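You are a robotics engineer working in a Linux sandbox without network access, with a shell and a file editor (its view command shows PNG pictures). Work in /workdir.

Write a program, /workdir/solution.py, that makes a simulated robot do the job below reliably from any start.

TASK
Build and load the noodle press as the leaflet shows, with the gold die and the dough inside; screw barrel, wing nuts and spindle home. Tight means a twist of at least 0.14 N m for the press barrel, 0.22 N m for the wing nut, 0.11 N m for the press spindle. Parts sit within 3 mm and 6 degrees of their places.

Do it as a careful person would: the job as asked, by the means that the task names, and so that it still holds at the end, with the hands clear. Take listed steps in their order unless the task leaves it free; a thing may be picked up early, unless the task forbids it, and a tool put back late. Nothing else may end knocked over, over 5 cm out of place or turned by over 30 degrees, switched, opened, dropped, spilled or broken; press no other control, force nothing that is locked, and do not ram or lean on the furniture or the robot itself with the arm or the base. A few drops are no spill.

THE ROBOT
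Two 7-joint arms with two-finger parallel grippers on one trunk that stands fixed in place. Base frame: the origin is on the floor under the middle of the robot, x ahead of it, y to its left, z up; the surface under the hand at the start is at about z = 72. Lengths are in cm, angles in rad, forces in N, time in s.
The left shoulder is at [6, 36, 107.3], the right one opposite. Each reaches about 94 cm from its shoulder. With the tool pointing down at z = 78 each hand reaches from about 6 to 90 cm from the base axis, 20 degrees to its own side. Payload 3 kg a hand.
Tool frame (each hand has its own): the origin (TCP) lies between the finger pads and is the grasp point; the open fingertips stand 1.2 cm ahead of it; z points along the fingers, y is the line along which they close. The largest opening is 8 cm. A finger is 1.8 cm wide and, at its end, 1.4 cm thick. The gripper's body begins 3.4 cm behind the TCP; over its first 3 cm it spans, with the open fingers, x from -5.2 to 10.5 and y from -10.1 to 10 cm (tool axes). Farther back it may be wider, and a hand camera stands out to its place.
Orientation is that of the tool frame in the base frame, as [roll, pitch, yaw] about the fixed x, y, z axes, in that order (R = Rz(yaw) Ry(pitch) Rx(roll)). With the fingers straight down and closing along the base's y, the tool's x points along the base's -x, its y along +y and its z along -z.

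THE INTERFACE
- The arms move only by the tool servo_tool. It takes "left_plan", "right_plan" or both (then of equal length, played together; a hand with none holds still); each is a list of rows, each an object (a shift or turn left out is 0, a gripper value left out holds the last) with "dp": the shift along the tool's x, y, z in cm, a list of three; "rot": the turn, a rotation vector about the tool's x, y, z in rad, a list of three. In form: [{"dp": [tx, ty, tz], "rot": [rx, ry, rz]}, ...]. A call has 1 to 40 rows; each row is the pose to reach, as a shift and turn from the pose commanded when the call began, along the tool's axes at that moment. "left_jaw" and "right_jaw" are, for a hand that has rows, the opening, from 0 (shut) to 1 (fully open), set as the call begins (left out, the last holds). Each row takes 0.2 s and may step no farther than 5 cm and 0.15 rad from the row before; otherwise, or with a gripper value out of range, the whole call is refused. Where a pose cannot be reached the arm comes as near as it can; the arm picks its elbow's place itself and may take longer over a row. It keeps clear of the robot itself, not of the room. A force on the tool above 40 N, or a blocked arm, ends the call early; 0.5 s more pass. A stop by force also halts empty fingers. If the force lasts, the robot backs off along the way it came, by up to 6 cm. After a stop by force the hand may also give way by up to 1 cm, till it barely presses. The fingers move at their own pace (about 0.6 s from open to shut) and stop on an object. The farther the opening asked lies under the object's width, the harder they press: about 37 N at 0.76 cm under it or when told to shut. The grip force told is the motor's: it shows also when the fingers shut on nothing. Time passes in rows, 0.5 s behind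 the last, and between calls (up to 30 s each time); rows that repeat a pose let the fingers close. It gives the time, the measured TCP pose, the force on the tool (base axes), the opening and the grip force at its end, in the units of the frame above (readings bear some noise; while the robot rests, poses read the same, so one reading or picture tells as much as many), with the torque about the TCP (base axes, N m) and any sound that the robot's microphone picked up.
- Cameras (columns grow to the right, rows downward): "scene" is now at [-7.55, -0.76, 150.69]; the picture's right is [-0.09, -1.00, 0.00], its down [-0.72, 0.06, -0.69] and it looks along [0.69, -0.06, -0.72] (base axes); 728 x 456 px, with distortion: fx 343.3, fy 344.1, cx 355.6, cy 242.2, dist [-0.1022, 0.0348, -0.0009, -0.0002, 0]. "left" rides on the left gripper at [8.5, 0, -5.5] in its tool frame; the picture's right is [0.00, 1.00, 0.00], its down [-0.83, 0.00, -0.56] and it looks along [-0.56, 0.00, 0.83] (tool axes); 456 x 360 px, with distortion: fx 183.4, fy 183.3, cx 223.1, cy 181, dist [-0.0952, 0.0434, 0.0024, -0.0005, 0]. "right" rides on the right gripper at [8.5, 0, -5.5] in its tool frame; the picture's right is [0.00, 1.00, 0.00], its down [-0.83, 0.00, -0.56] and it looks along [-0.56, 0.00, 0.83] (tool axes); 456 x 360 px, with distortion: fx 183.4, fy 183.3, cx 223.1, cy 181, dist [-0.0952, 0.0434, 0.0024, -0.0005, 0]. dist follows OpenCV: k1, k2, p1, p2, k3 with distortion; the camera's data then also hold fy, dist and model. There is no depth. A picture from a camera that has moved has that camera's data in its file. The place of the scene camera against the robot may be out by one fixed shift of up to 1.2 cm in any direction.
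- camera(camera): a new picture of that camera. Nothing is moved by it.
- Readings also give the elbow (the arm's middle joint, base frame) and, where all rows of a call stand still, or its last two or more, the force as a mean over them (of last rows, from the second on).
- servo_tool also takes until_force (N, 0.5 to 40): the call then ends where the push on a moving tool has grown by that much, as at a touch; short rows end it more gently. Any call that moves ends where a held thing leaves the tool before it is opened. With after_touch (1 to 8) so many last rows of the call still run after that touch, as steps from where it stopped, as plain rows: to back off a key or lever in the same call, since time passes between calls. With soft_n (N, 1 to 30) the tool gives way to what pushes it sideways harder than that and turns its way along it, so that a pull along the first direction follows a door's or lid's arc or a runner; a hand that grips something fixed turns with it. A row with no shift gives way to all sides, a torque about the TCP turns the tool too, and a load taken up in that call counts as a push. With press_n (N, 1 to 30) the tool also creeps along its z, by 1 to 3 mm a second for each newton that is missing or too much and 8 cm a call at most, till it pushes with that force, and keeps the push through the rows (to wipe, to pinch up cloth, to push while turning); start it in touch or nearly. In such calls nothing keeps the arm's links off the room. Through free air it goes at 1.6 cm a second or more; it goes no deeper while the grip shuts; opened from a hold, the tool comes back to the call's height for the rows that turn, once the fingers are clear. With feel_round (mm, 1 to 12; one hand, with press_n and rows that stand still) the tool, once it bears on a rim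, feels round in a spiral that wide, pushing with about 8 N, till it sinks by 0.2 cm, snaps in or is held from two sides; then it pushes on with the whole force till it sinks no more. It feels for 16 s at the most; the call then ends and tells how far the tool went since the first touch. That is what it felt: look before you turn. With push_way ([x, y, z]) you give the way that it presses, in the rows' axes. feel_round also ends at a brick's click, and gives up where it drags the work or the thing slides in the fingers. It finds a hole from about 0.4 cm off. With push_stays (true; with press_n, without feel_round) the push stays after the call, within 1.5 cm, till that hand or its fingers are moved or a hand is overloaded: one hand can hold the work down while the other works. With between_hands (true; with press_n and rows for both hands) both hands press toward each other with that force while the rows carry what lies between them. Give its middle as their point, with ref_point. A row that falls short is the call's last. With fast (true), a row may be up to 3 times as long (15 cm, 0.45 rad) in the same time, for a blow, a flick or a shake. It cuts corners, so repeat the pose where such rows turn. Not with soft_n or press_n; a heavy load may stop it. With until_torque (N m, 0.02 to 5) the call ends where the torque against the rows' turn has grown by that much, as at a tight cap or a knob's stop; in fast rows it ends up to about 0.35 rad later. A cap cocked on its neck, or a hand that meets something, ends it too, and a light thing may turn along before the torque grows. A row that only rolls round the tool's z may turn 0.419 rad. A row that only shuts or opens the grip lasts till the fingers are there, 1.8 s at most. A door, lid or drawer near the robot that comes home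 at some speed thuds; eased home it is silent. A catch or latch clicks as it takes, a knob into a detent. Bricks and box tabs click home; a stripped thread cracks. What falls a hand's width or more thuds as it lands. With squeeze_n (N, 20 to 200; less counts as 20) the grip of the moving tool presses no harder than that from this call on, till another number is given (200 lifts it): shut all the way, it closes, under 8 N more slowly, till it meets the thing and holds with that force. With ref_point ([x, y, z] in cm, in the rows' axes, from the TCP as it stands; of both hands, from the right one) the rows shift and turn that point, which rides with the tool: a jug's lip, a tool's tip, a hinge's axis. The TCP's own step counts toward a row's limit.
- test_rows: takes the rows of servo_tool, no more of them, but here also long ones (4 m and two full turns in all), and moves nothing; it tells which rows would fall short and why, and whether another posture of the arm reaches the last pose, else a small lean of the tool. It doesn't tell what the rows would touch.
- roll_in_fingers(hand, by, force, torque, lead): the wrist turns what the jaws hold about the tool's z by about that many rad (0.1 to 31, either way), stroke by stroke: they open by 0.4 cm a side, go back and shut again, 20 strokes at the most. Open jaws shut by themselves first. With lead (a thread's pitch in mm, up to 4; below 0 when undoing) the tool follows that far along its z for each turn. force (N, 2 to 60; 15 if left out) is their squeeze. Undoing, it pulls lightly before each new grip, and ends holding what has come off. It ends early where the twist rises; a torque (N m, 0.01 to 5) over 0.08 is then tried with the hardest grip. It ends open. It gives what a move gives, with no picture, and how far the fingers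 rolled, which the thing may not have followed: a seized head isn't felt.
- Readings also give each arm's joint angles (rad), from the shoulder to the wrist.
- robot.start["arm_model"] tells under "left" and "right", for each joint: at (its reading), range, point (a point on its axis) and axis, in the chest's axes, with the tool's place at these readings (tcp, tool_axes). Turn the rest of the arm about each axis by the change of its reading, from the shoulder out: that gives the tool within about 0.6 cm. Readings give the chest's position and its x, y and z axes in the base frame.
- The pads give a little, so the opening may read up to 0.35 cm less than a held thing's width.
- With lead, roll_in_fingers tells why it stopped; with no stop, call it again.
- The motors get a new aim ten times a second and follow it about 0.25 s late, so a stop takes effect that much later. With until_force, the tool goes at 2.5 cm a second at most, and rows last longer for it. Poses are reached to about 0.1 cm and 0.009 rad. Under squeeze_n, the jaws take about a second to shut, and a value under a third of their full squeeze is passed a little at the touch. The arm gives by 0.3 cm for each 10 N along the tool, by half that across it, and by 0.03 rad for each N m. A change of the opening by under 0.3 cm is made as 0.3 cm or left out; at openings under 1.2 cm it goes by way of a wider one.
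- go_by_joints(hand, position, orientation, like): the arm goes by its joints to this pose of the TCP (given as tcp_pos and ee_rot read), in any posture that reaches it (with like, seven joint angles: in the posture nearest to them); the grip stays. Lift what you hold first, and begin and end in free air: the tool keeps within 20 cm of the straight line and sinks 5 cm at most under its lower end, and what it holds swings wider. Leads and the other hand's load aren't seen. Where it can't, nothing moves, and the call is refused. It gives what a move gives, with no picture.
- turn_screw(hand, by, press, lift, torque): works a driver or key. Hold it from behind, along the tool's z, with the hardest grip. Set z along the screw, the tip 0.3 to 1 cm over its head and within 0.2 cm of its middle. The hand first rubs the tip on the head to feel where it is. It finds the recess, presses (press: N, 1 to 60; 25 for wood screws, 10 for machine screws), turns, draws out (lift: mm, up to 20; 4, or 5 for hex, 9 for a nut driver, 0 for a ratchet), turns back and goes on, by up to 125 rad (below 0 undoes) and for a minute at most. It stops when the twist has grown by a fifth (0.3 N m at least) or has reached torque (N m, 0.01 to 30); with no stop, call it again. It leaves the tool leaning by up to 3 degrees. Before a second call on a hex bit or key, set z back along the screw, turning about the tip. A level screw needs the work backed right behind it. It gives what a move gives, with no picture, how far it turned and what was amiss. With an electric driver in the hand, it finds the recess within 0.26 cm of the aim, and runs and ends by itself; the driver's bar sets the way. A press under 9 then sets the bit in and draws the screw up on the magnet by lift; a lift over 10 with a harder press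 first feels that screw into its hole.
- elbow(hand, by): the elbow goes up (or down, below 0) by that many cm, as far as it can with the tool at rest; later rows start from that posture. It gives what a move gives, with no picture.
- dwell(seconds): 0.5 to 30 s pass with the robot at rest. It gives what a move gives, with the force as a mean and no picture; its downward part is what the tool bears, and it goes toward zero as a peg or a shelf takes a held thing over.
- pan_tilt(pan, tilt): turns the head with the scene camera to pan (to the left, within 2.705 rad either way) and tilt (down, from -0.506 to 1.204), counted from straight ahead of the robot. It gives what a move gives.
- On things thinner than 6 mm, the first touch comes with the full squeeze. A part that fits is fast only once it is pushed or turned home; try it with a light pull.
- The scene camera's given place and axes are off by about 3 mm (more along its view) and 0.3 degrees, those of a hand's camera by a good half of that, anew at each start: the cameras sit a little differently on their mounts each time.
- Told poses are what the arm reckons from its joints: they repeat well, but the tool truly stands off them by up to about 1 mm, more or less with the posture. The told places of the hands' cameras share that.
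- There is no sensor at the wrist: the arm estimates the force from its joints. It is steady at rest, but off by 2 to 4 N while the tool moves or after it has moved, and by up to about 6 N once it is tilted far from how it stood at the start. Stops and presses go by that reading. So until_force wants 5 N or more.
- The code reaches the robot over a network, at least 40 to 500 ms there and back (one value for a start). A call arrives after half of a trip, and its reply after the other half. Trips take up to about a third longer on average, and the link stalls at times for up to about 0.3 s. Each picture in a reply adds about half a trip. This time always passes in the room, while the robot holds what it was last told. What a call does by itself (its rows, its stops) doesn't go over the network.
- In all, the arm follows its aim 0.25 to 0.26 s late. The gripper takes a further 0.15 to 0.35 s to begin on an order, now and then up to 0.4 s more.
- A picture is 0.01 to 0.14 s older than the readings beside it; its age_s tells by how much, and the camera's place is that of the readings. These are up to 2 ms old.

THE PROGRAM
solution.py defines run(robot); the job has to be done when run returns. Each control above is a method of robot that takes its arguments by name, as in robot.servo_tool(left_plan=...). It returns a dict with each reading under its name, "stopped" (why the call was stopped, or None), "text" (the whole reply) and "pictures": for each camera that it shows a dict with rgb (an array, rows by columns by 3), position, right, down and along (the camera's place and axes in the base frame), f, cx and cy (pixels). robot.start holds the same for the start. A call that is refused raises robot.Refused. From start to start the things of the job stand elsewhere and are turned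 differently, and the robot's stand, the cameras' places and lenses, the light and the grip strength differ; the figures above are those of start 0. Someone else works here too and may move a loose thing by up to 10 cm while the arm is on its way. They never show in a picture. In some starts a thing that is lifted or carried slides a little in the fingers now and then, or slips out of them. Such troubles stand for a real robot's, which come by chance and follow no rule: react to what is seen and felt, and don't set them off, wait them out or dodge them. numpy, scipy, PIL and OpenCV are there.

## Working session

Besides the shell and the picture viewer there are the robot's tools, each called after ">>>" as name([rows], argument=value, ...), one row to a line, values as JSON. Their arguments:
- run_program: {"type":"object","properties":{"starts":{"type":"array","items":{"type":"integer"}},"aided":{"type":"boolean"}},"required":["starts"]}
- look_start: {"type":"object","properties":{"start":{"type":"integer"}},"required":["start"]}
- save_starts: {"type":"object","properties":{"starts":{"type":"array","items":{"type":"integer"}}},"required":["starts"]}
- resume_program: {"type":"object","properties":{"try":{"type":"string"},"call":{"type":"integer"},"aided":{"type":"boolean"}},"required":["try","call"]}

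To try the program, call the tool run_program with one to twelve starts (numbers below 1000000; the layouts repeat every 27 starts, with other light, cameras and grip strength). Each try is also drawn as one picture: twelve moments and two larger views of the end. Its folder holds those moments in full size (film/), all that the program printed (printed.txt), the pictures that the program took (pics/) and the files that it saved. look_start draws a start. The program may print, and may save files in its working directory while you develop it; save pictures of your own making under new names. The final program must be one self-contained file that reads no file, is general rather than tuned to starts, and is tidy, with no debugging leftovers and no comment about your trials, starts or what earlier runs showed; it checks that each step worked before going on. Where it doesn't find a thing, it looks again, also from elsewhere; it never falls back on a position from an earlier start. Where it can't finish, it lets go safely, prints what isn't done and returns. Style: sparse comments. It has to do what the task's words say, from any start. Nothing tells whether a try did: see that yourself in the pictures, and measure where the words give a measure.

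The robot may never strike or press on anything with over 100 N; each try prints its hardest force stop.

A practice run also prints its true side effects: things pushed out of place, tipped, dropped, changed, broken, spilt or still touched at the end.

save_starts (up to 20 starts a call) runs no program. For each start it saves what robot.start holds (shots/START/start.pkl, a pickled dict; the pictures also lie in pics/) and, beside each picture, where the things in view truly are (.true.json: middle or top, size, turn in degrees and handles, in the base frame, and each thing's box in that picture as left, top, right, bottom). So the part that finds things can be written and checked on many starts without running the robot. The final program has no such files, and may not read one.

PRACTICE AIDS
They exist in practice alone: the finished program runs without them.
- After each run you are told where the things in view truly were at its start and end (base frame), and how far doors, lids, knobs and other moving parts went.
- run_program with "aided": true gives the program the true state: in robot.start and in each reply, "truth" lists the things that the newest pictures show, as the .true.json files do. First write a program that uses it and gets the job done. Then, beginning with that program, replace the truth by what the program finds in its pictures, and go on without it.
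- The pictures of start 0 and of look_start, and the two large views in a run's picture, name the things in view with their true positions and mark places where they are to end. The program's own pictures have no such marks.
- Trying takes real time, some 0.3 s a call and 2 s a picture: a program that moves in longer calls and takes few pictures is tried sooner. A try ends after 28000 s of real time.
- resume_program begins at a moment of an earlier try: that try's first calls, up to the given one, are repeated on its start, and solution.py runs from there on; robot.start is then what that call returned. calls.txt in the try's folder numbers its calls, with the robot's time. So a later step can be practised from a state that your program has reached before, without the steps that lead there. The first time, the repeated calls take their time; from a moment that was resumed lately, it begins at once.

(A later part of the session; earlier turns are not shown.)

```bash
cd /workdir && cat src/50_view.py src/55_find.py
```

```text
# ---------------------------------------------------------------- pictures

# log(R/G), log(G/B) and log brightness, and their spreads, once the board has been scaled to BOARD_RGB
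BOARD_RGB = np.array([140, 160, 80])
TINTS = {
    'green': (-0.13, 0.62, 4.8, 0.03, 0.05, 0.35), 'wood': (0.21, 0.67, 4.85, 0.035, 0.055, 0.35),
    'pale': (0.08, 0.43, 5.15, 0.04, 0.06, 0.22), 'steel': (0.04, 0.47, 4.7, 0.09, 0.15, 0.5),
    'black': (0.05, 0.3, 3.5, 0.1, 0.18, 0.35), 'red': (1.0, 0.45, 4.4, 0.33, 0.13, 0.4),
    'gold': (0.3, 1.2, 4.5, 0.11, 0.27, 0.45), 'blue': (-0.32, -0.06, 4.05, 0.17, 0.13, 0.35),
    'yellow': (0.16, 0.79, 5.0, 0.04, 0.06, 0.22), 'orange': (0.6, 1.25, 4.3, 0.09, 0.3, 0.3),
    'teal': (-0.58, 0.42, 4.6, 0.16, 0.06, 0.25)}
METAL = ('steel', 'pale', 'black')
LOOKS = {'board': ('green',), 'stand': ('pale',), 'bridge': ('red',), 'yoke': ('teal',), 'cup': ('blue',),
         'piston': ('orange',), 'die': ('gold',), 'spindle': ('black',), 'ribbon die': ('pale',), 'barrel': METAL,
         'dough': ('yellow',), 'nut': METAL, 'leaflet': METAL}
TONES = np.array([[0.33, 1, 0], [0.33, -1, 0.8], [0.33, 0, -0.8]], np.float32)
FAINT_EDGE = 3.5
PALM_SLOPE = 0.68
TABLE_TOP = np.clip(130 * level(np.arange(0, 2 * np.pi, 0.01)), [-90, -18.9, -0.6], [90, 80, -0.6])
# share: the part of the outline that the pictures bear out; sight: how much outline they show
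Fit = namedtuple('Fit', 'thing share sight')


def lookup(image, uv):
    flat = uv.astype(np.float32).reshape(len(uv), -1, 2)
    return cv2.remap(image, flat, None, cv2.INTER_LINEAR).reshape(*uv.shape[:-1], -1)


class Lens:
    """What has been learnt about a hand's camera: how it sits off its told place, and its colour gains."""

    def __init__(self):
        self.offset, self.gain, self.calibrated = np.zeros(3), np.ones(3), False


class View:
    def __init__(self, picture, tool_pose, opening, lens):
        self.picture, self.tool, self.lens = picture, tool_pose, lens
        self.axes = np.array([picture['right'], picture['down'], picture['along']], float)
        self.size = np.array([picture['rgb'].shape[1], int(picture['cy'] + PALM_SLOPE * picture['fy'])])
        self.fingers = [Thing('finger', tool_pose @ spin(a) @ pose([0, opening / 2, 0])) for a in (0, np.pi)]

    @property
    def eye(self):
        return self.picture['position'] + self.tool[:3, :3] @ self.lens.offset

    def smoothed(self, sigma):
        return cv2.GaussianBlur((self.picture['rgb'] * self.lens.gain).astype(np.float32), (0, 0), sigma)

    @cached_property
    def slopes(self):
        tones = self.smoothed(0.7) @ TONES
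        return [cv2.Sobel(tones, cv2.CV_32F, dx, 1 - dx, scale=1 / 8) for dx in (1, 0)]

    @cached_property
    def grain(self):
        """The edges' direction as a doubled angle, weighted by how plain they are."""
        gx, gy = self.slopes
        xx, yy, xy = dot(gx, gx), dot(gy, gy), dot(gx, gy)
        return cv2.GaussianBlur(np.dstack([xx - yy, 2 * xy]) / (xx + yy + FAINT_EDGE ** 2)[..., None], (0, 0), 0.8)

    def clutter(self, mask):
        """How much fine detail there is around each pixel; soft shadows have none."""
        fine, coarse = (np.log(self.smoothed(sigma).sum(-1) + 36) for sigma in (0.8, 1.8))
        detail = np.abs(fine - coarse) * cv2.erode(mask, np.ones((5, 5), np.uint8))
        return np.clip(50 * cv2.GaussianBlur(detail, (0, 0), 3) - 0.3, 0, 1)

    @cached_property
    def tints(self):
        r, g, b = np.moveaxis(np.log(self.smoothed(0.7) + 12), -1, 0)
        features = np.dstack([r - g, g - b, (r + g + b) / 3])
        odds = {name: (1 + dot(*[(features - np.float32(t[:3])) / np.float32(t[3:])] * 2) / 8) ** -5.5 / np.float32(np.prod(t[3:]))
                for name, t in TINTS.items()}
        total = sum(odds.values()) + 1e-3
        return {name: (odd / total).astype(np.float16) for name, odd in odds.items()}

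    def likeness(self, kind):
        return sum(self.tints[name].astype(np.float32) for name in LOOKS[kind])

    def project(self, points):
        local = (points - self.eye) @ self.axes.T
        depth = np.maximum(local[..., 2], 0.5)
        x, y = np.clip(local[..., 0] / depth, -3, 3), np.clip(local[..., 1] / depth, -3, 3)
        r2 = np.minimum(x * x + y * y, 4)
        k1, k2, p1, p2, k3 = self.picture['dist']
        radial = 1 + r2 * (k1 + r2 * (k2 + r2 * k3))
        u = (x * radial + 2 * p1 * x * y + p2 * (r2 + 2 * x * x)) * self.picture['f'] + self.picture['cx']
        v = (y * radial + 2 * p2 * x * y + p1 * (r2 + 2 * y * y)) * self.picture['fy'] + self.picture['cy']
        return np.stack([u, v], -1)

    def sees(self, points, things):
        uv = self.project(points)
        seen = ((uv > 4) & (uv < self.size - 5)).all(1) & ((points - self.eye) @ self.axes[2] > 2)
        rays = unit(points - self.eye)
        for thing in things:
            near = np.flatnonzero(seen & (norm(across(thing.p - self.eye, rays)) < thing.shape.radius + 0.2))
            if len(near) and thing.kind != 'board':
                local = carry(inv(thing.T), np.vstack([self.eye, points[near]]))
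                for solid in thing.shape.solids:
                    seen[near] &= ~solid.hides(local[1:], local[0], 0.1)
        return seen

    def outline(self, thing):
        """Indexes of the thing's edge points that would show as edges."""
        shape, eye = thing.shape, carry(inv(thing.T), self.eye[None])[0]
        rays = eye - shape.points
        front1, front2 = dot(shape.faces1, rays) > 0, dot(shape.faces2, rays) > 0
        index = np.flatnonzero((front1 != front2) | shape.sharp & front1)
        for solid in shape.solids:
            index = index[~solid.hides(shape.points[index], eye, -0.03)]
        return index

    def edges(self, thing, index):
        """The pixels of edge points, the edges' normals there and how much each counts."""
        shape, R = thing.shape, thing.T[:3, :3]
        points = carry(thing.T, shape.points[index])
        uv = self.project(points)
        along = (self.project(points + 0.02 * shape.tangents[index] @ R.T) - uv) / 0.02
        weights = np.minimum(norm(along) * shape.lengths[index] / 4, 1.5)
        if thing.kind == 'nut':  # its steep faces mirror the floor and hardly stand out from it
            faces = np.array([shape.faces1[index], shape.faces2[index]]) @ R.T
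            weights *= 0.5 + np.max(faces[..., 2] * (dot(faces, self.eye - points) > 0), 0).clip(0, 0.5)
        return points, uv, unit(along[:, ::-1] * [-1, 1]), weights

    def crossings(self, uv, normals, reach):
        """Offsets and strengths of the picture's edges along each normal."""
        steps = np.arange(-reach, reach + 1.0)
        gx, gy = (lookup(slope, uv[:, None] + steps[:, None] * normals[:, None]) for slope in self.slopes)
        nx, ny = normals.T[..., None, None]
        rise, skew = norm(gx * nx + gy * ny), norm(gy * nx - gx * ny)
        before, here, after = rise[:, :-2], rise[:, 1:-1], rise[:, 2:]
        peak = (here > before) & (here >= after)
        offsets = steps[1:-1] + 0.5 * (before - after) / np.minimum(before - 2 * here + after, -1e-6) * peak
        return offsets, peak * here ** 2 / (here ** 2 + 4 * skew[:, 1:-1] ** 2 + FAINT_EDGE ** 2)

    def paint(self, image, thing, solid, value):
        corners = carry(thing.T, solid.corners)
        corners = np.vstack([corners, (corners + np.roll(corners, 1, 0)) / 2])
        corners = corners[(corners - self.eye) @ self.axes[2] > 1]
        if len(corners) > 2:
            cv2.fillConvexPoly(image, cv2.convexHull(self.project(corners).round().astype(np.int32)), value)
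        return image

    def uncovered(self, things):
        """A mask of the pixels that the known things and the gripper leave unexplained. Floors explain only their edges."""
        mask = np.ones(self.picture['rgb'].shape[:2], np.uint8)
        mask[self.size[1]:] = 0
        for thing in [*things, *self.fingers]:
            shape = thing.shape
            for solid in shape.solids[thing.kind in FLOORS:]:
                self.paint(mask, thing, solid, 0)
            if thing.kind in FLOORS:
                ends = shape.points + np.multiply.outer([-0.5, 0.5], shape.tangents * shape.lengths[:, None])
                lines = self.project(carry(thing.T, ends[:, self.outline(thing)].swapaxes(0, 1)))
                cv2.polylines(mask, list(lines.round().astype(np.int32)), False, 0, 2)
        return cv2.erode(mask, np.ones((3, 3), np.uint8)).astype(np.float32)


def moved(T, step):
    return pose(T[:3, 3] + step[..., :3], turn(step[..., 3:]) @ T[:3, :3])


def fit(thing, views, world, slack, spreads=(0.3, 0.15, 0.06, 0.0), basis=np.eye(3), bare=False):
    """Draws the thing's edges onto those of the pictures. slack: how far it may be off, along and about the basis."""
    frame = np.kron(np.eye(2), basis) * slack
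    start, total, share, sight = thing.T, np.zeros(6), 0.0, 0.0
    for spread in spreads:
        thing = Thing(thing.kind, moved(start, frame @ total))
        nudged = moved(start, (total + 1e-3 * np.eye(6)) @ frame.T)
        sets = []
        for view in views:
            index = view.outline(thing)
            index = index[view.sees(carry(thing.T, thing.shape.points[index]), [] if bare else [*world, *view.fingers])]
            if len(index) > 3:
                points, uv, normals, weights = view.edges(thing, index)
                rates = dot(view.project(carry(nudged, thing.shape.points[index])) - uv, normals).T / 1e-3
                sigma = 0.8 + spread * view.picture['f'] / norm(points - view.eye).mean()
                sets.append((rates, weights, sigma, *view.crossings(uv, normals, int(2.5 * sigma) + 2)))
        step = np.zeros(6)
        for _ in range(5):
            normal, pull, borne, sight = np.eye(6), -total, 0.0, 0.0
            for rates, weights, sigma, offsets, strengths in sets:
                odds = strengths * np.exp(-0.5 * ((offsets - (rates @ step)[:, None]) / sigma) ** 2)
                trust = weights / (odds.sum(1) + 0.25) / (2 * sigma ** 2)
                normal += rates.T @ (rates * (trust * odds.sum(1))[:, None])
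                pull = pull + rates.T @ (trust * dot(odds, offsets))
                borne, sight = borne + weights @ odds.max(1), sight + weights.sum()
            step, share = np.linalg.solve(normal, pull), borne / max(sight, 1e-6)
        total = total + step
    return Fit(Thing(thing.kind, moved(start, frame @ total)), share, sight)


# ---------------------------------------------------------------- finding things

GRID = np.stack(np.meshgrid(np.arange(55, 110, 0.5), np.arange(-64, 38, 0.5), [0], indexing='ij'), -1)[:, :, 0]
# the ways a thing can rest: the vertical in its own axes, the height of its middle and the odds against that way
RESTS = {
    'board': [(Z, 0.6, 0)], 'stand': [(Z, 0, 0)], 'ribbon die': [(Z, 0.5, 0)], 'die': [(Z, 0.5, 0)],
    'bridge': [(Z, 0.8, 0), (-Z, 0.8, 0.2)], 'yoke': [(Z, 0.6, 0), (Y, 1.5, 0.2)],
    'cup': [(Z, 1.8, 0), (-Z, 1.8, 0.15), ((0, 1, 0.07), 2.65, 0.15)],
    'barrel': [(Z, 2.9, 0), (-Z, 2.9, 0.15), ((0, 1, -0.13), 2.4, 0.15)],
    'dough': [(Z, 1.6, 0), (Y, 1.43, 0.15)],
    'piston': [(Z, 1.5, 0), (-Z, 1.5, 0.15), ((0, 1, -0.35), 1.35, 0.15)],
    'nut': [((0.34, 0.94, 0), 0.82, 0), ((-0.34, 0.94, 0), 0.82, 0), ((0, 0.84, -0.545), 0.7, 0.03),
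            (Z, 1.05, 0.03), (-Z, 1.05, 0.15)],
    'spindle': [(Y, 1.93, 0), (-Z, 3.15, 0.15)],
}


def calibrate(views):
    """Sets a camera's colour gains by the green board, and its place by the finger pads."""
    lens = views[0].lens
    r, g, b = pixels = np.vstack([v.picture['rgb'].reshape(-1, 3)[::5] for v in views]).T.astype(float)
    green = (g > r) & (g < 1.3 * r) & (g > 1.4 * b)
    if green.sum() < 500:
        raise Trouble('the green board is not in sight')
    lens.gain = BOARD_RGB / np.median(pixels[:, green], 1)
    pads = [fit(Thing('pads', v.tool), [v], [], [0.3] * 3 + [0] * 3, bare=True).thing for v in views]
    lens.offset = lens.offset - np.median([(inv(v.tool) @ p.T)[:3, 3] for v, p in zip(views, pads)], 0)
    lens.calibrated = True


def clue_maps(kind, views, known):
    """For each view: the edges, the kind's colour and what is in sight. The floor beyond the table has no colour."""
    maps = []
    for view in views:
        colour, mask = view.likeness(kind), view.uncovered(known)
        if kind == 'nut':
            colour = (colour + view.clutter(mask)) / 2
        for thing in known:
            if thing.kind == 'board':
                table = view.project(carry(thing.T, TABLE_TOP)).astype(np.int32)
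                colour *= cv2.fillPoly(np.zeros_like(mask), [table], 1)
                cv2.polylines(mask, [table], True, 0, 6)
            if thing.kind == 'stand' and {'pale', 'yellow'} & set(LOOKS[kind]):  # on the pale plate only edges tell
                plate = view.paint(np.zeros_like(mask), thing, thing.shape.solids[0], 1)
                colour += plate * (view.clutter(mask) - colour)
        maps.append(np.dstack([view.grain, colour - 0.35, np.ones_like(colour)]) * mask[..., None])
    return maps


def match(thing, shifts, views, maps):
    """For each shift of the thing, how well its edges and colour agree with the pictures."""
    shape, score, sight = thing.shape, np.zeros(len(shifts)), np.zeros(len(shifts))
    core = carry(thing.T, shape.core)
    for view, clues in zip(views, maps):
        if view.sees(core, []).any():
            index = view.outline(thing)
            index = index[::1 + len(index) // (50 if len(shifts) > 1 else 500)]
            points, _, normals, weights = view.edges(thing, index)
            nx, ny = normals.T
            seen = lookup(clues, view.project(np.vstack([points, core]) + shifts[:, None]))
            rim, inside = seen[:, :len(points)], seen[:, len(points):]
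            weights = weights / weights.sum()
            score += dot(rim[..., :2], np.c_[nx * nx - ny * ny, 2 * nx * ny]) @ weights
            score += 0.6 * inside[..., 2].mean(1)
            sight += rim[..., 3] @ weights
    return score / (sight.clip(0.6) + min(0.7, 0.2 * len(views)))


def top_view(views, maps, height):
    """How much each place of the grid looks like the kind, seen on a plane at this height above the table."""
    seen = sum(lookup(clues, v.project(GRID + (TABLE + height) * Z)) for v, clues in zip(views, maps))
    return (seen[..., 2] + 0.35 * seen[..., 3]) / (seen[..., 3] + 0.2 * min(len(views), 5))


def find_leaflet(views, known):
    """Finds the leaflet by the line along which its foot stands on the table."""
    heat, best, best_score = top_view(views, clue_maps('leaflet', views, known), 0), [], 120
    around = np.moveaxis(np.mgrid[-46:47, -46:47, :1], 0, -1)[:, :, 0] / 2
    for yaw in np.radians(np.arange(-130, -49, 2)):
        along, back, _ = np.moveaxis(around @ turn(yaw * Z), -1, 0)
        scores = cv2.filter2D(heat, -1, (abs(along) < 21) * np.sign(back) * (abs(back) < 2.5), borderType=cv2.BORDER_CONSTANT)
        if scores.max() > best_score:
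            foot = GRID[np.unravel_index(scores.argmax(), scores.shape)] + TABLE * Z
            best, best_score = [Thing('leaflet', pose(foot, turn(yaw * Z)))], scores.max()
    return best


def spots(kind, views, maps, near, within):
    """Places on the table where the pictures suggest this kind of thing."""
    heat = top_view(views, maps, 0.8 + RESTS[kind][0][1]) ** 2 * (GRID[..., 0] < 97)
    heat = cv2.GaussianBlur(heat, (0, 0), 0.6 * SHAPES[kind].radius, borderType=cv2.BORDER_CONSTANT)
    if near is not None:
        heat *= norm((GRID - near)[..., :2]) < within
    found, peak = [], heat.max()
    while len(found) < (6 if LOOKS[kind] is METAL else 3) and heat.max() > max(0.2 * peak, 0.003):
        found.append(GRID[np.unravel_index(heat.argmax(), heat.shape)])
        heat[norm(GRID - found[-1]) < max(3, 0.4 * SHAPES[kind].radius)] = 0
    return found


def nearest_rest(thing):
    rests = [(unit(np.array(up, float)), height, against) for up, height, against in RESTS[thing.kind]]
    if thing.kind in ROUND:
        rests = [(np.r_[norm(up[:2]) * unit(thing.up[:2]), up[2]], height, against) for up, height, against in rests]
    return max(rests, key=lambda rest: rest[0] @ thing.up)


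def footing(thing, world):
    """How far the thing floats above the floor."""
    points = carry(thing.T, thing.shape.points)
    return (points[:, 2] - floor_height(points, world)).min()


def lean_axis(point, radius, world):
    """The axis about which a thing at this point could lean on an edge or a rail; zero on even ground."""
    around = np.vstack([ring(share * radius, 16) for share in (0.3, 0.6, 0.9)])
    height = sum(clearance(np.c_[point[:2] + around, np.tile([TABLE + z, 0.1], (48, 1))][:, None], world) < 0 for z in (0.3, 1.2))
    return np.cross(unit(np.r_[(height - height.mean()) @ around, 0]), Z)


def laid_flat(thing, world):
    up, height, _ = nearest_rest(thing)
    z = thing.p[2] if thing.kind in BARS else floor_height(thing.p[None], world)[0] + height
    return Thing(thing.kind, pose([*thing.p[:2], z], turn(swing(thing.T[:3, :3] @ up, Z)) @ thing.T[:3, :3]))


def polish(starts, views, known, maps):
    """The best fit of a loose thing from these starts, lying flat or leaning, and its score."""
    kind, radius, tried = starts[0].kind, starts[0].shape.radius, []
    tilt = min(0.15, 0.7 / radius)

    def attempt(start, flat):
        slack = [0.4, 0.4, 0.4 * (kind in BARS), 0, 0, 0.15] if flat else [0.4, 0.4, 0.2, 0.1, 0.1, 0.15]
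        thing = fit(laid_flat(start, known) if flat else start, views, known, slack).thing
        gap, against = footing(thing, known), nearest_rest(thing)[2]
        if not flat:
            uneven = kind in BARS or lean_axis(thing.p, radius, known).any()
            against = 0.02 + 0.6 * against if uneven else against + (0.15 if kind == 'spindle' else 0.08)
        against += 0.25 * max(-0.15 - gap, (gap - 0.2) * (kind not in BARS), 0)
        tried.append((match(thing, np.zeros((1, 3)), views, maps)[0] - against, thing))

    def best():
        return max(tried, key=lambda t: t[0])[::-1]

    for start in starts:
        attempt(start, nearest_rest(start)[0] @ start.up > 0.99)
    for start in {id(t): t for t in (best()[0], *starts[:3])}.values() if kind not in FIXED else ():
        attempt(start, False)
        axis = lean_axis(start.p, radius, known)
        for angle in (0.15, 0.3, 0.5) if axis.any() and kind not in BARS else ():
            leaning = Thing(kind, moved(laid_flat(start, known).T, np.r_[0, 0, 0, axis * angle]))
            attempt(Thing(kind, shifted(leaning.T, -footing(leaning, known) * Z)), False)
    for i, step in enumerate(np.random.default_rng(0).normal(size=(8 * (kind not in FIXED), 6))):
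        attempt(Thing(kind, moved(best()[0].T, step * [0.3, 0.3, 0.1, tilt, tilt, tilt])), i % 2 == 0)
    return best()


def find(kind, views, known, near=None, within=3.0):
    """The likeliest thing of this kind that the known things do not account for, and its score."""
    maps, radius, trials = clue_maps(kind, views, known), SHAPES[kind].radius, []
    steps = np.linspace(-1, 1, 9) * (0.9 + 0.25 * radius)
    around = np.array(list(itertools.product(steps, steps, (0, 0.7, 1.3) if kind in BARS else (0,))))
    blurs = [0.35 * (steps[1] - steps[0]) * v.picture['f'] / (v.eye[2] - TABLE) for v in views]
    soft = [cv2.GaussianBlur(m, (0, 0), b) * np.float32([np.hypot(1, b / 2)] * 2 + [1, 1]) for m, b in zip(maps, blurs)]
    for place, spot in enumerate(spots(kind, views, maps, near, within)):
        floor = floor_height(spot + around, known if radius < 6 else [t for t in known if t.kind == 'board'])
        shifts, axis = around + np.outer(floor - floor.min(), Z), lean_axis(spot, radius, known) * (radius < 6)
        for (up, height, against), lean in itertools.product(RESTS[kind], (0, 0.45) if axis.any() else (0,)):
            on_end = abs(up[2]) == 1
            count = 1 if on_end and kind in (*ROUND, 'ribbon die') else 48 if radius > 6 else 20
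            start = pose(R=turn(swing(unit(np.array(up, float)), Z)))
            for yaw in -np.arange(max(count // 2, 1) if on_end else count) * 2 * np.pi / count:
                thing = Thing(kind, pose(spot + (floor.min() + height) * Z, turn(axis * lean)) @ spin(yaw) @ start)
                scores = match(thing, shifts, views, soft) - against / (1 + lean)
                trials.append((-scores.max(), (place, up[2], lean), Thing(kind, shifted(thing.T, shifts[scores.argmax()]))))
    trials.sort(key=lambda t: t[0])
    best_of_its_sort = {sort: thing for _, sort, thing in trials[::-1]}
    starts = [thing for _, _, thing in trials[:5]]
    starts += [thing for _, sort, thing in trials[5:] if best_of_its_sort[sort] is thing][:6]
    if radius > 6:
        starts = [fit(t, views, known, [2, 2, 0.3, 0.03, 0.03, 0.2], (0.08 * radius, 0.04 * radius)).thing for t in starts[:3]]
    return polish(starts, views, known, maps) if starts else (None, 0)


def furnishings(board):
    """The board with what is fixed on it."""
    if board.T[1, 0] > 0:
        board = Thing('board', board.T @ spin(np.pi))
    return [board, Thing('rails', board.T @ pose([-21.5, 5, 0])), Thing('block', board.T @ pose([26, 9.5, 0]))]
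```

```bash
cd /workdir && cat src/60_hand.py src/70_cell.py
```

```text
# ---------------------------------------------------------------- moving one hand

def bearing(hand, T, roll):
    """A tool pose as place, lean and yaw, with the yaw counted so that the last joint stays in its range."""
    lean = swing(-Z, T[:3, 2])
    expected = np.arctan2(T[1, 3] + 36 * SIDES[hand], T[0, 3] - 6) - SIDES[hand] * roll
    yaw = expected + wrap(heading(turn(-lean) @ T[:3, :3] @ DOWN) - expected)
    return np.r_[T[:3, 3], lean, yaw]


def leg(a, b, step, angle=0.135):
    d = b - a
    if norm(d[:6]) < 1e-9:
        angle *= 2.9
    count = int(np.ceil(max(norm(d[:3]) / step, (norm(d[3:]) + 0.15 * min(norm(d[3:6]), abs(d[6]))) / angle) - 1e-9))
    rows = a + np.outer(np.arange(1, count + 1) / max(count, 1), d)
    return tool(rows[:, :3], rows[:, 6], rows[:, 3:6]) if count else np.zeros((0, 4, 4))


def routes(a, b):
    """Ways from a to b: up, across and down, the lowest first, and then the same drawn back toward the robot."""
    low = max(min(a[2], b[2]), 82) if norm((a - b)[:2]) > 6 else max(a[2], b[2])
    for drawn_back in (False, True):
        for height in [low] + [h for h in (80, 84, 88, 92, 95, 98, 101, 105) if h > low + 1]:
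            start, end = np.r_[a[:2], max(a[2], height), a[3:]], np.r_[b[:2], max(b[2], height), b[3:]]
            between = [np.r_[min(60, a[0], b[0]), (start + end)[1:3] / 2, 0, 0, 0, (a[6] + b[6]) / 2]] * drawn_back
            in_passing = norm(end[:3] - start[:3]) / 4.6 * 0.11 + 0.15
            extra = (b[6] - a[6]) - np.clip(b[6] - a[6], -in_passing, in_passing)
            if abs(extra) > 0.3 and not drawn_back:
                yield [a, start, start + np.eye(7)[6] * extra, end, b]
                yield [a, start, end - np.eye(7)[6] * extra, end, b]
            yield [a, start, *between, end, b]


class Hand:
    def __init__(self, cell, name):
        self.cell, self.name, self.lens = cell, name, Lens()
        self.load = self.grasp = None
        self.parked = False

    def reading(self, key):
        return self.cell.reply[f'{self.name}_{key}']

    @property
    def T(self):
        return pose(self.reading('tcp_pos'), Rotation.from_euler('xyz', self.reading('ee_rot')).as_matrix())

    @property
    def p(self):
        return self.T[:3, 3]

    @property
    def opening(self):
        return self.reading('opening')

    @property
    def roll(self):
        return self.reading('joint angles')[6]

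    @property
    def yaw(self):
        return bearing(self.name, self.T, self.roll)[6]

    @property
    def twist(self):
        """The torque against a clockwise turn."""
        return self.reading('ft_torque')[2]

    @property
    def held(self):
        return Thing(self.load.kind, self.T @ self.load.T)

    def look(self):
        picture = self.cell.robot.camera(camera=self.name)['pictures'][self.name]
        return View(picture, self.T, self.opening, self.lens)

    def feels_load(self):
        return self.opening > self.grasp.hold.width - 0.75 and (self.load.kind == 'dough' or self.reading('grasp_force') > 1)

    def check_hold(self):
        if self.load and not self.feels_load():
            raise Trouble(f'the {self.load.kind} slipped in the fingers')

    def send(self, shifts, turns, jaw=None, **options):
        """Plays rows given in the tool's axes. Returns why the call stopped, if it did."""
        options[f'{self.name}_plan'] = [{'dp': list(map(float, d)), 'rot': list(map(float, w))} for d, w in zip(shifts, turns)]
        if jaw is not None:
            options[f'{self.name}_jaw'] = float(np.clip(jaw / 8, 0, 1))
        self.parked = False
        self.cell.reply = self.cell.robot.servo_tool(**options)
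        return self.cell.reply['stopped']

    def play(self, poses, jaw=None, **options):
        """Goes through poses of the base frame."""
        while len(poses):
            rows = inv(self.T) @ poses[:40]
            turns = rotvec(rows)
            count = next((i for i in range(1, len(rows)) if norm(turns[i]) > 2.95), len(rows))
            stopped = self.send(rows[:count, :3, 3], turns[:count], jaw, **options)
            if stopped:
                return stopped
            poses, jaw = poses[count:], None
            if len(poses):
                poses = np.concatenate([self.between(poses[0], 4.6)[:-1], poses])
        return None

    def between(self, goal, step, angle=0.135):
        start = self.T
        d, w = goal[:3, 3] - start[:3, 3], rotvec(goal @ inv(start))
        rolls_only = norm(d) < 0.3 and norm(across(w, start[:3, 2])) < 0.02 and norm(w) > 0.3
        count = int(np.ceil(max(norm(d) / step, norm(w) / (0.145 if rolls_only else angle), 1)))
        share = np.arange(1, count + 1)[:, None] / count
        return pose(start[:3, 3] + share * d, turn(share * w) @ start[:3, :3])

    def line(self, goal, step=3.0, jaw=None, **options):
        return self.play(self.between(goal, step), jaw, **options)

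    def settle(self, goal, within=0.06):
        """Goes to a near pose and takes out what the joints' friction leaves."""
        for _ in range(3):
            if norm((self.p - goal[:3, 3])[:2]) < within and abs(self.p[2] - goal[2, 3]) < 0.15 \
                    and norm(rotvec(goal @ inv(self.T))) < within / 10:
                break
            self.line(goal, 1.5)

    def touch_down(self, goal, force=6.0, step=0.3):
        """Sinks toward the pose, slowly at the end; true if something was met on the way."""
        drag = np.clip(-self.reading('contact_force')[2], 0, 6)
        poses = self.between(goal, step)
        if self.p[2] > goal[2, 3] + 1:
            poses = np.concatenate([self.between(shifted(goal, 0.6 * Z), step), shifted(goal, np.outer([0.4, 0.25, 0.12, 0], Z))])
        return 'force' in (self.play(poses, until_force=float(force + drag)) or '')

    def feel_round(self, width):
        """Feels for a hole under the load; true if the load sank or is held from two sides."""
        still = np.zeros((3, 3))
        return 'sank' in (self.send(still, still, press_n=6, feel_round=width, push_way=list(map(float, -self.T[2, :3]))) or '')

    def rise(self, height, jaw=None):
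        self.line(shifted(self.T, height * Z), 2.5, jaw)

    def set_jaw(self, opening, **options):
        self.send(np.zeros((2, 3)), np.zeros((2, 3)), opening, **options)

    def wait(self):
        self.cell.reply = self.cell.robot.dwell(seconds=0.5)

    def gaps(self, poses, world):
        spare, balls = bulk(self.name, poses)
        extra = paired(FINGER, self.opening)
        if self.load:
            hull = carry(self.load.T, self.load.shape.hull)
            extra = np.vstack([extra, np.c_[hull, np.full(len(hull), 0.3)]])
        gap = room(balls, world)
        return spare, gap, np.minimum(gap, room(placed(poses, extra), world))

    def route(self, goal, world):
        a, b = bearing(self.name, self.T, self.roll), bearing(self.name, goal, posture(self.name, goal)[1])
        ends = self.gaps(np.array([self.T, goal]), world)
        best, best_margin = None, -np.inf
        for way in routes(a, b):
            parts = [leg(p, q, 1.4, 0.09) for p, q in zip(way, way[1:])]
            poses = np.concatenate([goal[None], *parts])
            spare, bulk_gap, gap = self.gaps(poses, world)
            crossing = slice(1 + len(parts[0]), len(poses) - len(parts[-1]))
            short_hop = norm(a[:3] - b[:3]) < 8 and norm((a - b)[:2]) < 2 and norm((a - b)[3:]) < 0.2
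            wanted = min(1.3, ends[2].min() - 0.3) if short_hop else 1.3
            margin = min(gap[crossing].min(initial=9) - wanted, bulk_gap.min() - min(0.5, ends[1].min() - 0.3),
                         (spare.min() - min(0, ends[0].min())) / 2 + 0.5)
            if margin > best_margin:
                best, best_margin = way, margin
            if margin >= 0:
                break
        if best_margin < -1.0:
            raise Trouble('no free way for the hand')
        steps = [2.5] + [4.6] * (len(best) - 3) + [3.0]
        return np.concatenate([*(leg(p, q, s) for p, q, s in zip(best, best[1:], steps)), goal[None]][:-1] or [goal[None]])

    def go(self, goal, jaw=None):
        """Travels to the pose around everything that is known."""
        self.cell.make_way(self)
        for attempt in range(3):
            if attempt == 2 or self.is_wound_up():
                self.unwind()
            stopped = self.play(self.route(goal, self.cell.obstacles()), jaw)
            self.check_hold()
            if stopped and 'left the tool' not in stopped:
                raise Trouble(f'the arm was stopped: {stopped}')
            if norm(self.p - goal[:3, 3]) < 1 and norm(rotvec(goal @ inv(self.T))) < 0.06 and not self.is_wound_up():
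                return self.lift_elbow()
        raise Trouble('the arm did not get there')

    def lift_elbow(self):
        """Keeps the elbow at the top, where the model of the arm has it."""
        joints = self.reading('joint angles')
        if abs(np.sin(joints[1]) * np.sin(joints[2])) > 0.24:
            self.cell.reply = self.cell.robot.elbow(hand=self.name, by=30)
            note('elbow', self.name, joints[2], None, self.reading('joint angles')[2])

    def is_wound_up(self):
        joints = self.reading('joint angles')
        return abs(joints[2]) > 1.5 or abs(joints[4]) > 2.5

    def unwind(self):
        """Takes up the arm's usual posture, well away from the work."""
        note('unwind', self.name, 0, None, self.reading('joint angles'))
        self.draw_back(52, 36, 104)
        self.cell.reply = self.cell.robot.go_by_joints(
            hand=self.name, position=list(self.reading('tcp_pos')), orientation=list(self.reading('ee_rot')),
            like=[0, -0.2, 0, 2.4, 0, 1, float(posture(self.name, self.T)[1])])

    def draw_back(self, x, outward, z):
        side = SIDES[self.name]
        yaw = np.clip(side * self.yaw, -1.7, 2.9) * side
        self.play(self.route(tool([x, -outward * side, z], yaw), self.cell.obstacles()))

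    def park(self):
        self.draw_back(38, 47, 101)
        self.parked = True


# ---------------------------------------------------------------- keeping track of the work place

KIT = ('bridge', 'yoke', 'cup', 'piston', 'die', 'spindle', 'ribbon die', 'barrel', 'dough', 'nut', 'nut')
LEAST_SCORE = {**dict.fromkeys(('board', 'stand', *KIT), 0.5), 'die': 0.45, 'dough': 0.3, 'spindle': 0.3, 'ribbon die': 0.55}
CAMERA, CAMERA_SLOPE = np.array([8.5, 0, -5.5]), 0.594
LOOKOUTS = {'left': [(59, 20, 0.33), (69, 22, 0.42), (67, 7, 0.42), (59, 2, 0.33)],
            'right': [(59, -19, 0.33), (68, -17, 0.42), (69, -40, 0.42), (59, -42, 0.33)]}


def aimed(eye, yaw, slope):
    """The tool pose that puts the camera at eye, looking along yaw at this slope from the vertical."""
    R = turn(np.multiply.outer(yaw, Z)) @ turn(np.multiply.outer(CAMERA_SLOPE - slope, Y)) @ DOWN
    return pose(eye - R @ CAMERA, R)


def best_fit(thing, steps, views, world, slack, basis=np.eye(3)):
    """The best of the fits that start from where the thing is expected, and from these steps away."""
    starts = [Thing(thing.kind, moved(thing.T, np.kron(np.eye(2), basis) @ step)) for step in np.vstack([np.zeros(6), *steps])]
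    fits = [fit(start, views, world, slack, basis=basis) for start in starts]
    return max(fits, key=lambda f: f.share + 0.03 * (f is fits[0]))


def rating(thing, views, known):
    return match(thing, np.zeros((1, 3)), views, clue_maps(thing.kind, views, known))[0]


class Cell:
    def __init__(self, robot):
        self.robot, self.reply = robot, robot.start
        self.hands = {name: Hand(self, name) for name in SIDES}
        self.fixed, self.built, self.loose, self.mirages = [], [], [], []
        self.stand = self.home = None

    def obstacles(self, *without):
        return [t for t in (*self.fixed, self.stand, *self.built, *self.loose) if t and t not in without]

    def make_way(self, hand):
        for other in self.hands.values():
            if other is not hand and not other.parked:
                other.park()

    def known(self, kind):
        return next(t for t in self.obstacles() if t.kind == kind)

    def missing(self):
        kinds = list(KIT)
        for thing in self.built + self.loose:
            kinds.remove(thing.kind)
        return kinds

    def overview(self):
        views = []
        for hand in sorted(self.hands.values(), key=lambda h: (h.parked, h.name)):
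            taken = []
            for x, y, slope in LOOKOUTS[hand.name]:
                hand.go(aimed(np.array([x, y, 105]), 0, slope), 8)
                taken.append(hand.look())
            if not hand.lens.calibrated:
                calibrate(taken)
            views += taken
        return views

    def survey(self):
        """Looks over the whole table and brings the list of things up to date."""
        views = self.overview()
        if not self.stand:
            self.find_furnishings(views)
        for part in list(self.loose):
            thing, score = self.locate(part, views, 2.5)
            note('again', part.kind, score, thing)
            if score < LEAST_SCORE[part.kind]:
                self.loose.remove(part)
            elif norm(thing.p - part.p) > 0.5:
                part.T = thing.T
        for kind in self.missing():
            thing, score = find(kind, views, self.obstacles() + [t for t in self.mirages if t.kind == kind])
            note('survey', kind, score, thing)
            if score >= LEAST_SCORE[kind]:
                self.loose.append(thing)
        for kind in self.missing():
            self.search_closely(kind, views)

    def find_furnishings(self, views):
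        board, score = find('board', views, [])
        if score < LEAST_SCORE['board']:
            raise Trouble('the board was not found')
        fixed = furnishings(board)
        stand, score = find('stand', views, fixed)
        if score < LEAST_SCORE['stand']:
            raise Trouble('the stand was not found')
        self.fixed, self.stand, self.home = fixed + find_leaflet(views, [*fixed, stand]), stand, stand.T.copy()

    def search_closely(self, kind, views):
        for spot in spots(kind, views, clue_maps(kind, views, self.obstacles()), None, 0):
            if self.search_near(kind, spot, 3):
                return

    def search_near(self, kind, spot, within):
        spot = np.r_[spot[:2], floor_height(spot[None], self.obstacles())[0] + 1.5]
        views = self.look_at(spot, 2)
        thing, score = find(kind, views, self.obstacles(), spot, within) if views else (None, 0)
        note('closely', kind, score, thing)
        if score >= LEAST_SCORE[kind]:
            self.loose.append(thing)
        return score >= LEAST_SCORE[kind]

    def look_for(self, hand, part):
        """Finds a part that has got away: straight under where it was, near by, or anywhere."""
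        views, known = [hand.look()], self.obstacles()
        over_barrel = self.built and self.built[-1].kind == 'barrel' and norm((part.p - self.stand.p)[:2]) < 4
        if part.kind == 'dough' and over_barrel and self.dough_is_in(self.look_at(self.built[-1].p + 3 * Z)):
            return self.loose.append(Thing('dough', seats('dough', self.stand)[0]))
        drops = np.arange(0, footing(part, known) + 0.5, 0.25)
        scores = match(part, -np.outer(drops, Z), views, clue_maps(part.kind, views, [])) if len(drops) else np.zeros(0)
        candidates = [find(part.kind, views, known, part.p, 4)]
        for drop in drops[np.argsort(-scores)[:2]]:
            thing = fit(Thing(part.kind, shifted(part.T, -drop * Z)), views, known, [0.3, 0.3, 0.3, 0.05, 0.05, 0.1]).thing
            if clearance(np.r_[thing.p, 1.0][None], [t for t in known if t.kind != 'board']) < 2 + 3 * (part.kind in BARS):
                candidates.append((thing, rating(thing, views, []) - 0.1))
        thing, score = max(candidates, key=lambda c: c[1])
        note('lost', part.kind, score, thing, [c[1] for c in candidates])
        if score >= LEAST_SCORE[part.kind]:
            self.loose.append(thing)
        elif not self.search_near(part.kind, part.p, 12):
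            self.survey()

    def look_at(self, point, count=1, hands=SIDES):
        """Views of a point from near by, each from another side."""
        yaw, slope, far = (a.ravel() for a in np.meshgrid(np.arange(24) * np.pi / 12, (0.2, 0.4, 0.6, 0.8), (15, 19, 24)))
        eyes = point - far[:, None] * (np.sin(slope)[:, None] * level(yaw) - np.cos(slope)[:, None] * Z)
        T, cost, views = aimed(eyes, yaw, slope), 0.6 * far + 5 * np.abs(slope - 0.5), []
        for thing in self.obstacles():
            local = carry(inv(thing.T), np.vstack([point, eyes]))
            cost += 10 * np.any([solid.hides(local[1:], local[0], 0.8) for solid in thing.shape.solids], 0)
        for _ in range(count):
            costs = {hand: cost + 3 * strain(hand.name, T, 8.0, self.obstacles()) + 4 * hand.parked
                     + np.abs(posture(hand.name, T)[1] - hand.roll) for hand in map(self.hands.get, hands)}
            hand = min(costs, key=lambda h: costs[h].min())
            best = costs[hand].argmin()
            if np.isfinite(costs[hand][best]):
                hand.go(T[best], 8)
                views.append(hand.look())
                cost += 2 * (7 - norm(eyes - eyes[best])).clip(0)
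        return views

    def locate(self, part, views, within):
        known = self.obstacles(part)
        if part.p[2] < 78 and not (part.kind == 'spindle' and part.up[2] > 0.9):
            return find(part.kind, views, known, part.p, within + 3 * (part.kind in BARS))
        thing = best_fit(part, np.outer([-0.35, 0.35], np.eye(6)[5]), views, known, [0.3, 0.3, 0.3, 0.03, 0.03, 0.2]).thing
        return thing, rating(thing, views, [])

    def inspect(self, part, grasp):
        """Looks at the part from above the grasp and corrects its pose. False if it is not where it was."""
        hand, least, views = self.hands[grasp.hand], LEAST_SCORE[part.kind], []
        for rise, opening in ((11, 8), (5, grasp.opening)):
            hand.go(shifted(grasp.T, rise * Z), opening)
            views.append(hand.look())
            thing, score = self.locate(part, views[-1:], 2.5)
            note('look', part.kind, score, thing)
            if score < 0.85 * least:
                thing, score = self.locate(part, views[-1:], 12)
                note('wide', part.kind, score, thing)
            if score >= least and norm(thing.p - part.p) > 1.5:
                part.T = thing.T
                return False
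        thing, score = self.locate(part, views, 2.5)
        note('both', part.kind, score, thing)
        if score < 0.85 * least:
            self.loose.remove(part)
            self.mirages.append(part)
            if not self.search_near(part.kind, part.p, 12):
                self.survey()
            return False
        part.T = thing.T
        return True

    def dough_is_in(self, views):
        """The empty bore mirrors the gold die; dough that is stuck in the mouth is bright."""
        barrel, shares = self.known('barrel'), []
        points = barrel.p + np.c_[ring(0.9, 12), np.full(12, 1.25)]
        for view in views:
            at_mouth = points + (view.eye - points) * 1.65 / (view.eye[2] - points[0, 2])
            uv = view.project(points[norm((at_mouth - barrel.p)[:, :2]) < 1.55])
            if len(uv):
                shares += list(lookup(view.likeness('die') + view.likeness('dough'), uv[None]).ravel())
        note('bore', 'dough', np.mean(shares), None, len(shares))
        return len(shares) > 2 and np.mean(shares) < 0.45

    def follow_stand(self, views, world, slack=0.25):
        """Corrects the pose of the stand, and with it that of the parts on it."""
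        result = fit(self.stand, views, [t for t in world if t is not self.stand], [slack, slack, 0.06, 0, 0, slack / 10],
                     (1.2 * slack, 0.6 * slack, 0.15, 0.06, 0.0))
        note('stand', 'stand', result.share, result.thing, result.sight)
        motion = shifted(result.thing.T, (self.stand.p - result.thing.p) * Z) @ inv(self.stand.T)
        for thing in (self.stand, *self.built):
            thing.T = motion @ thing.T
        return result.share

    def follow_load(self, hand, view):
        """Corrects how the part sits in the fingers, and tells how well it is seen there."""
        slides = [sign * step for sign in (-1, 1) for step in np.diag([0.6, 0, 0.6, 0, 0.15, 0])[[0, 2, 4]]]
        result = best_fit(hand.held, slides, [view], [], [0.25, 0.04, 0.1, 0.005, 0.03, 0.05], hand.T[:3, :3])
        note('held', hand.load.kind, result.share, result.thing, result.sight, (inv(hand.T) @ result.thing.T - hand.load.T)[:3, 3], rating(result.thing, [view], []))
        hand.load.T = inv(hand.T) @ result.thing.T
        return rating(result.thing, [view], [])
```

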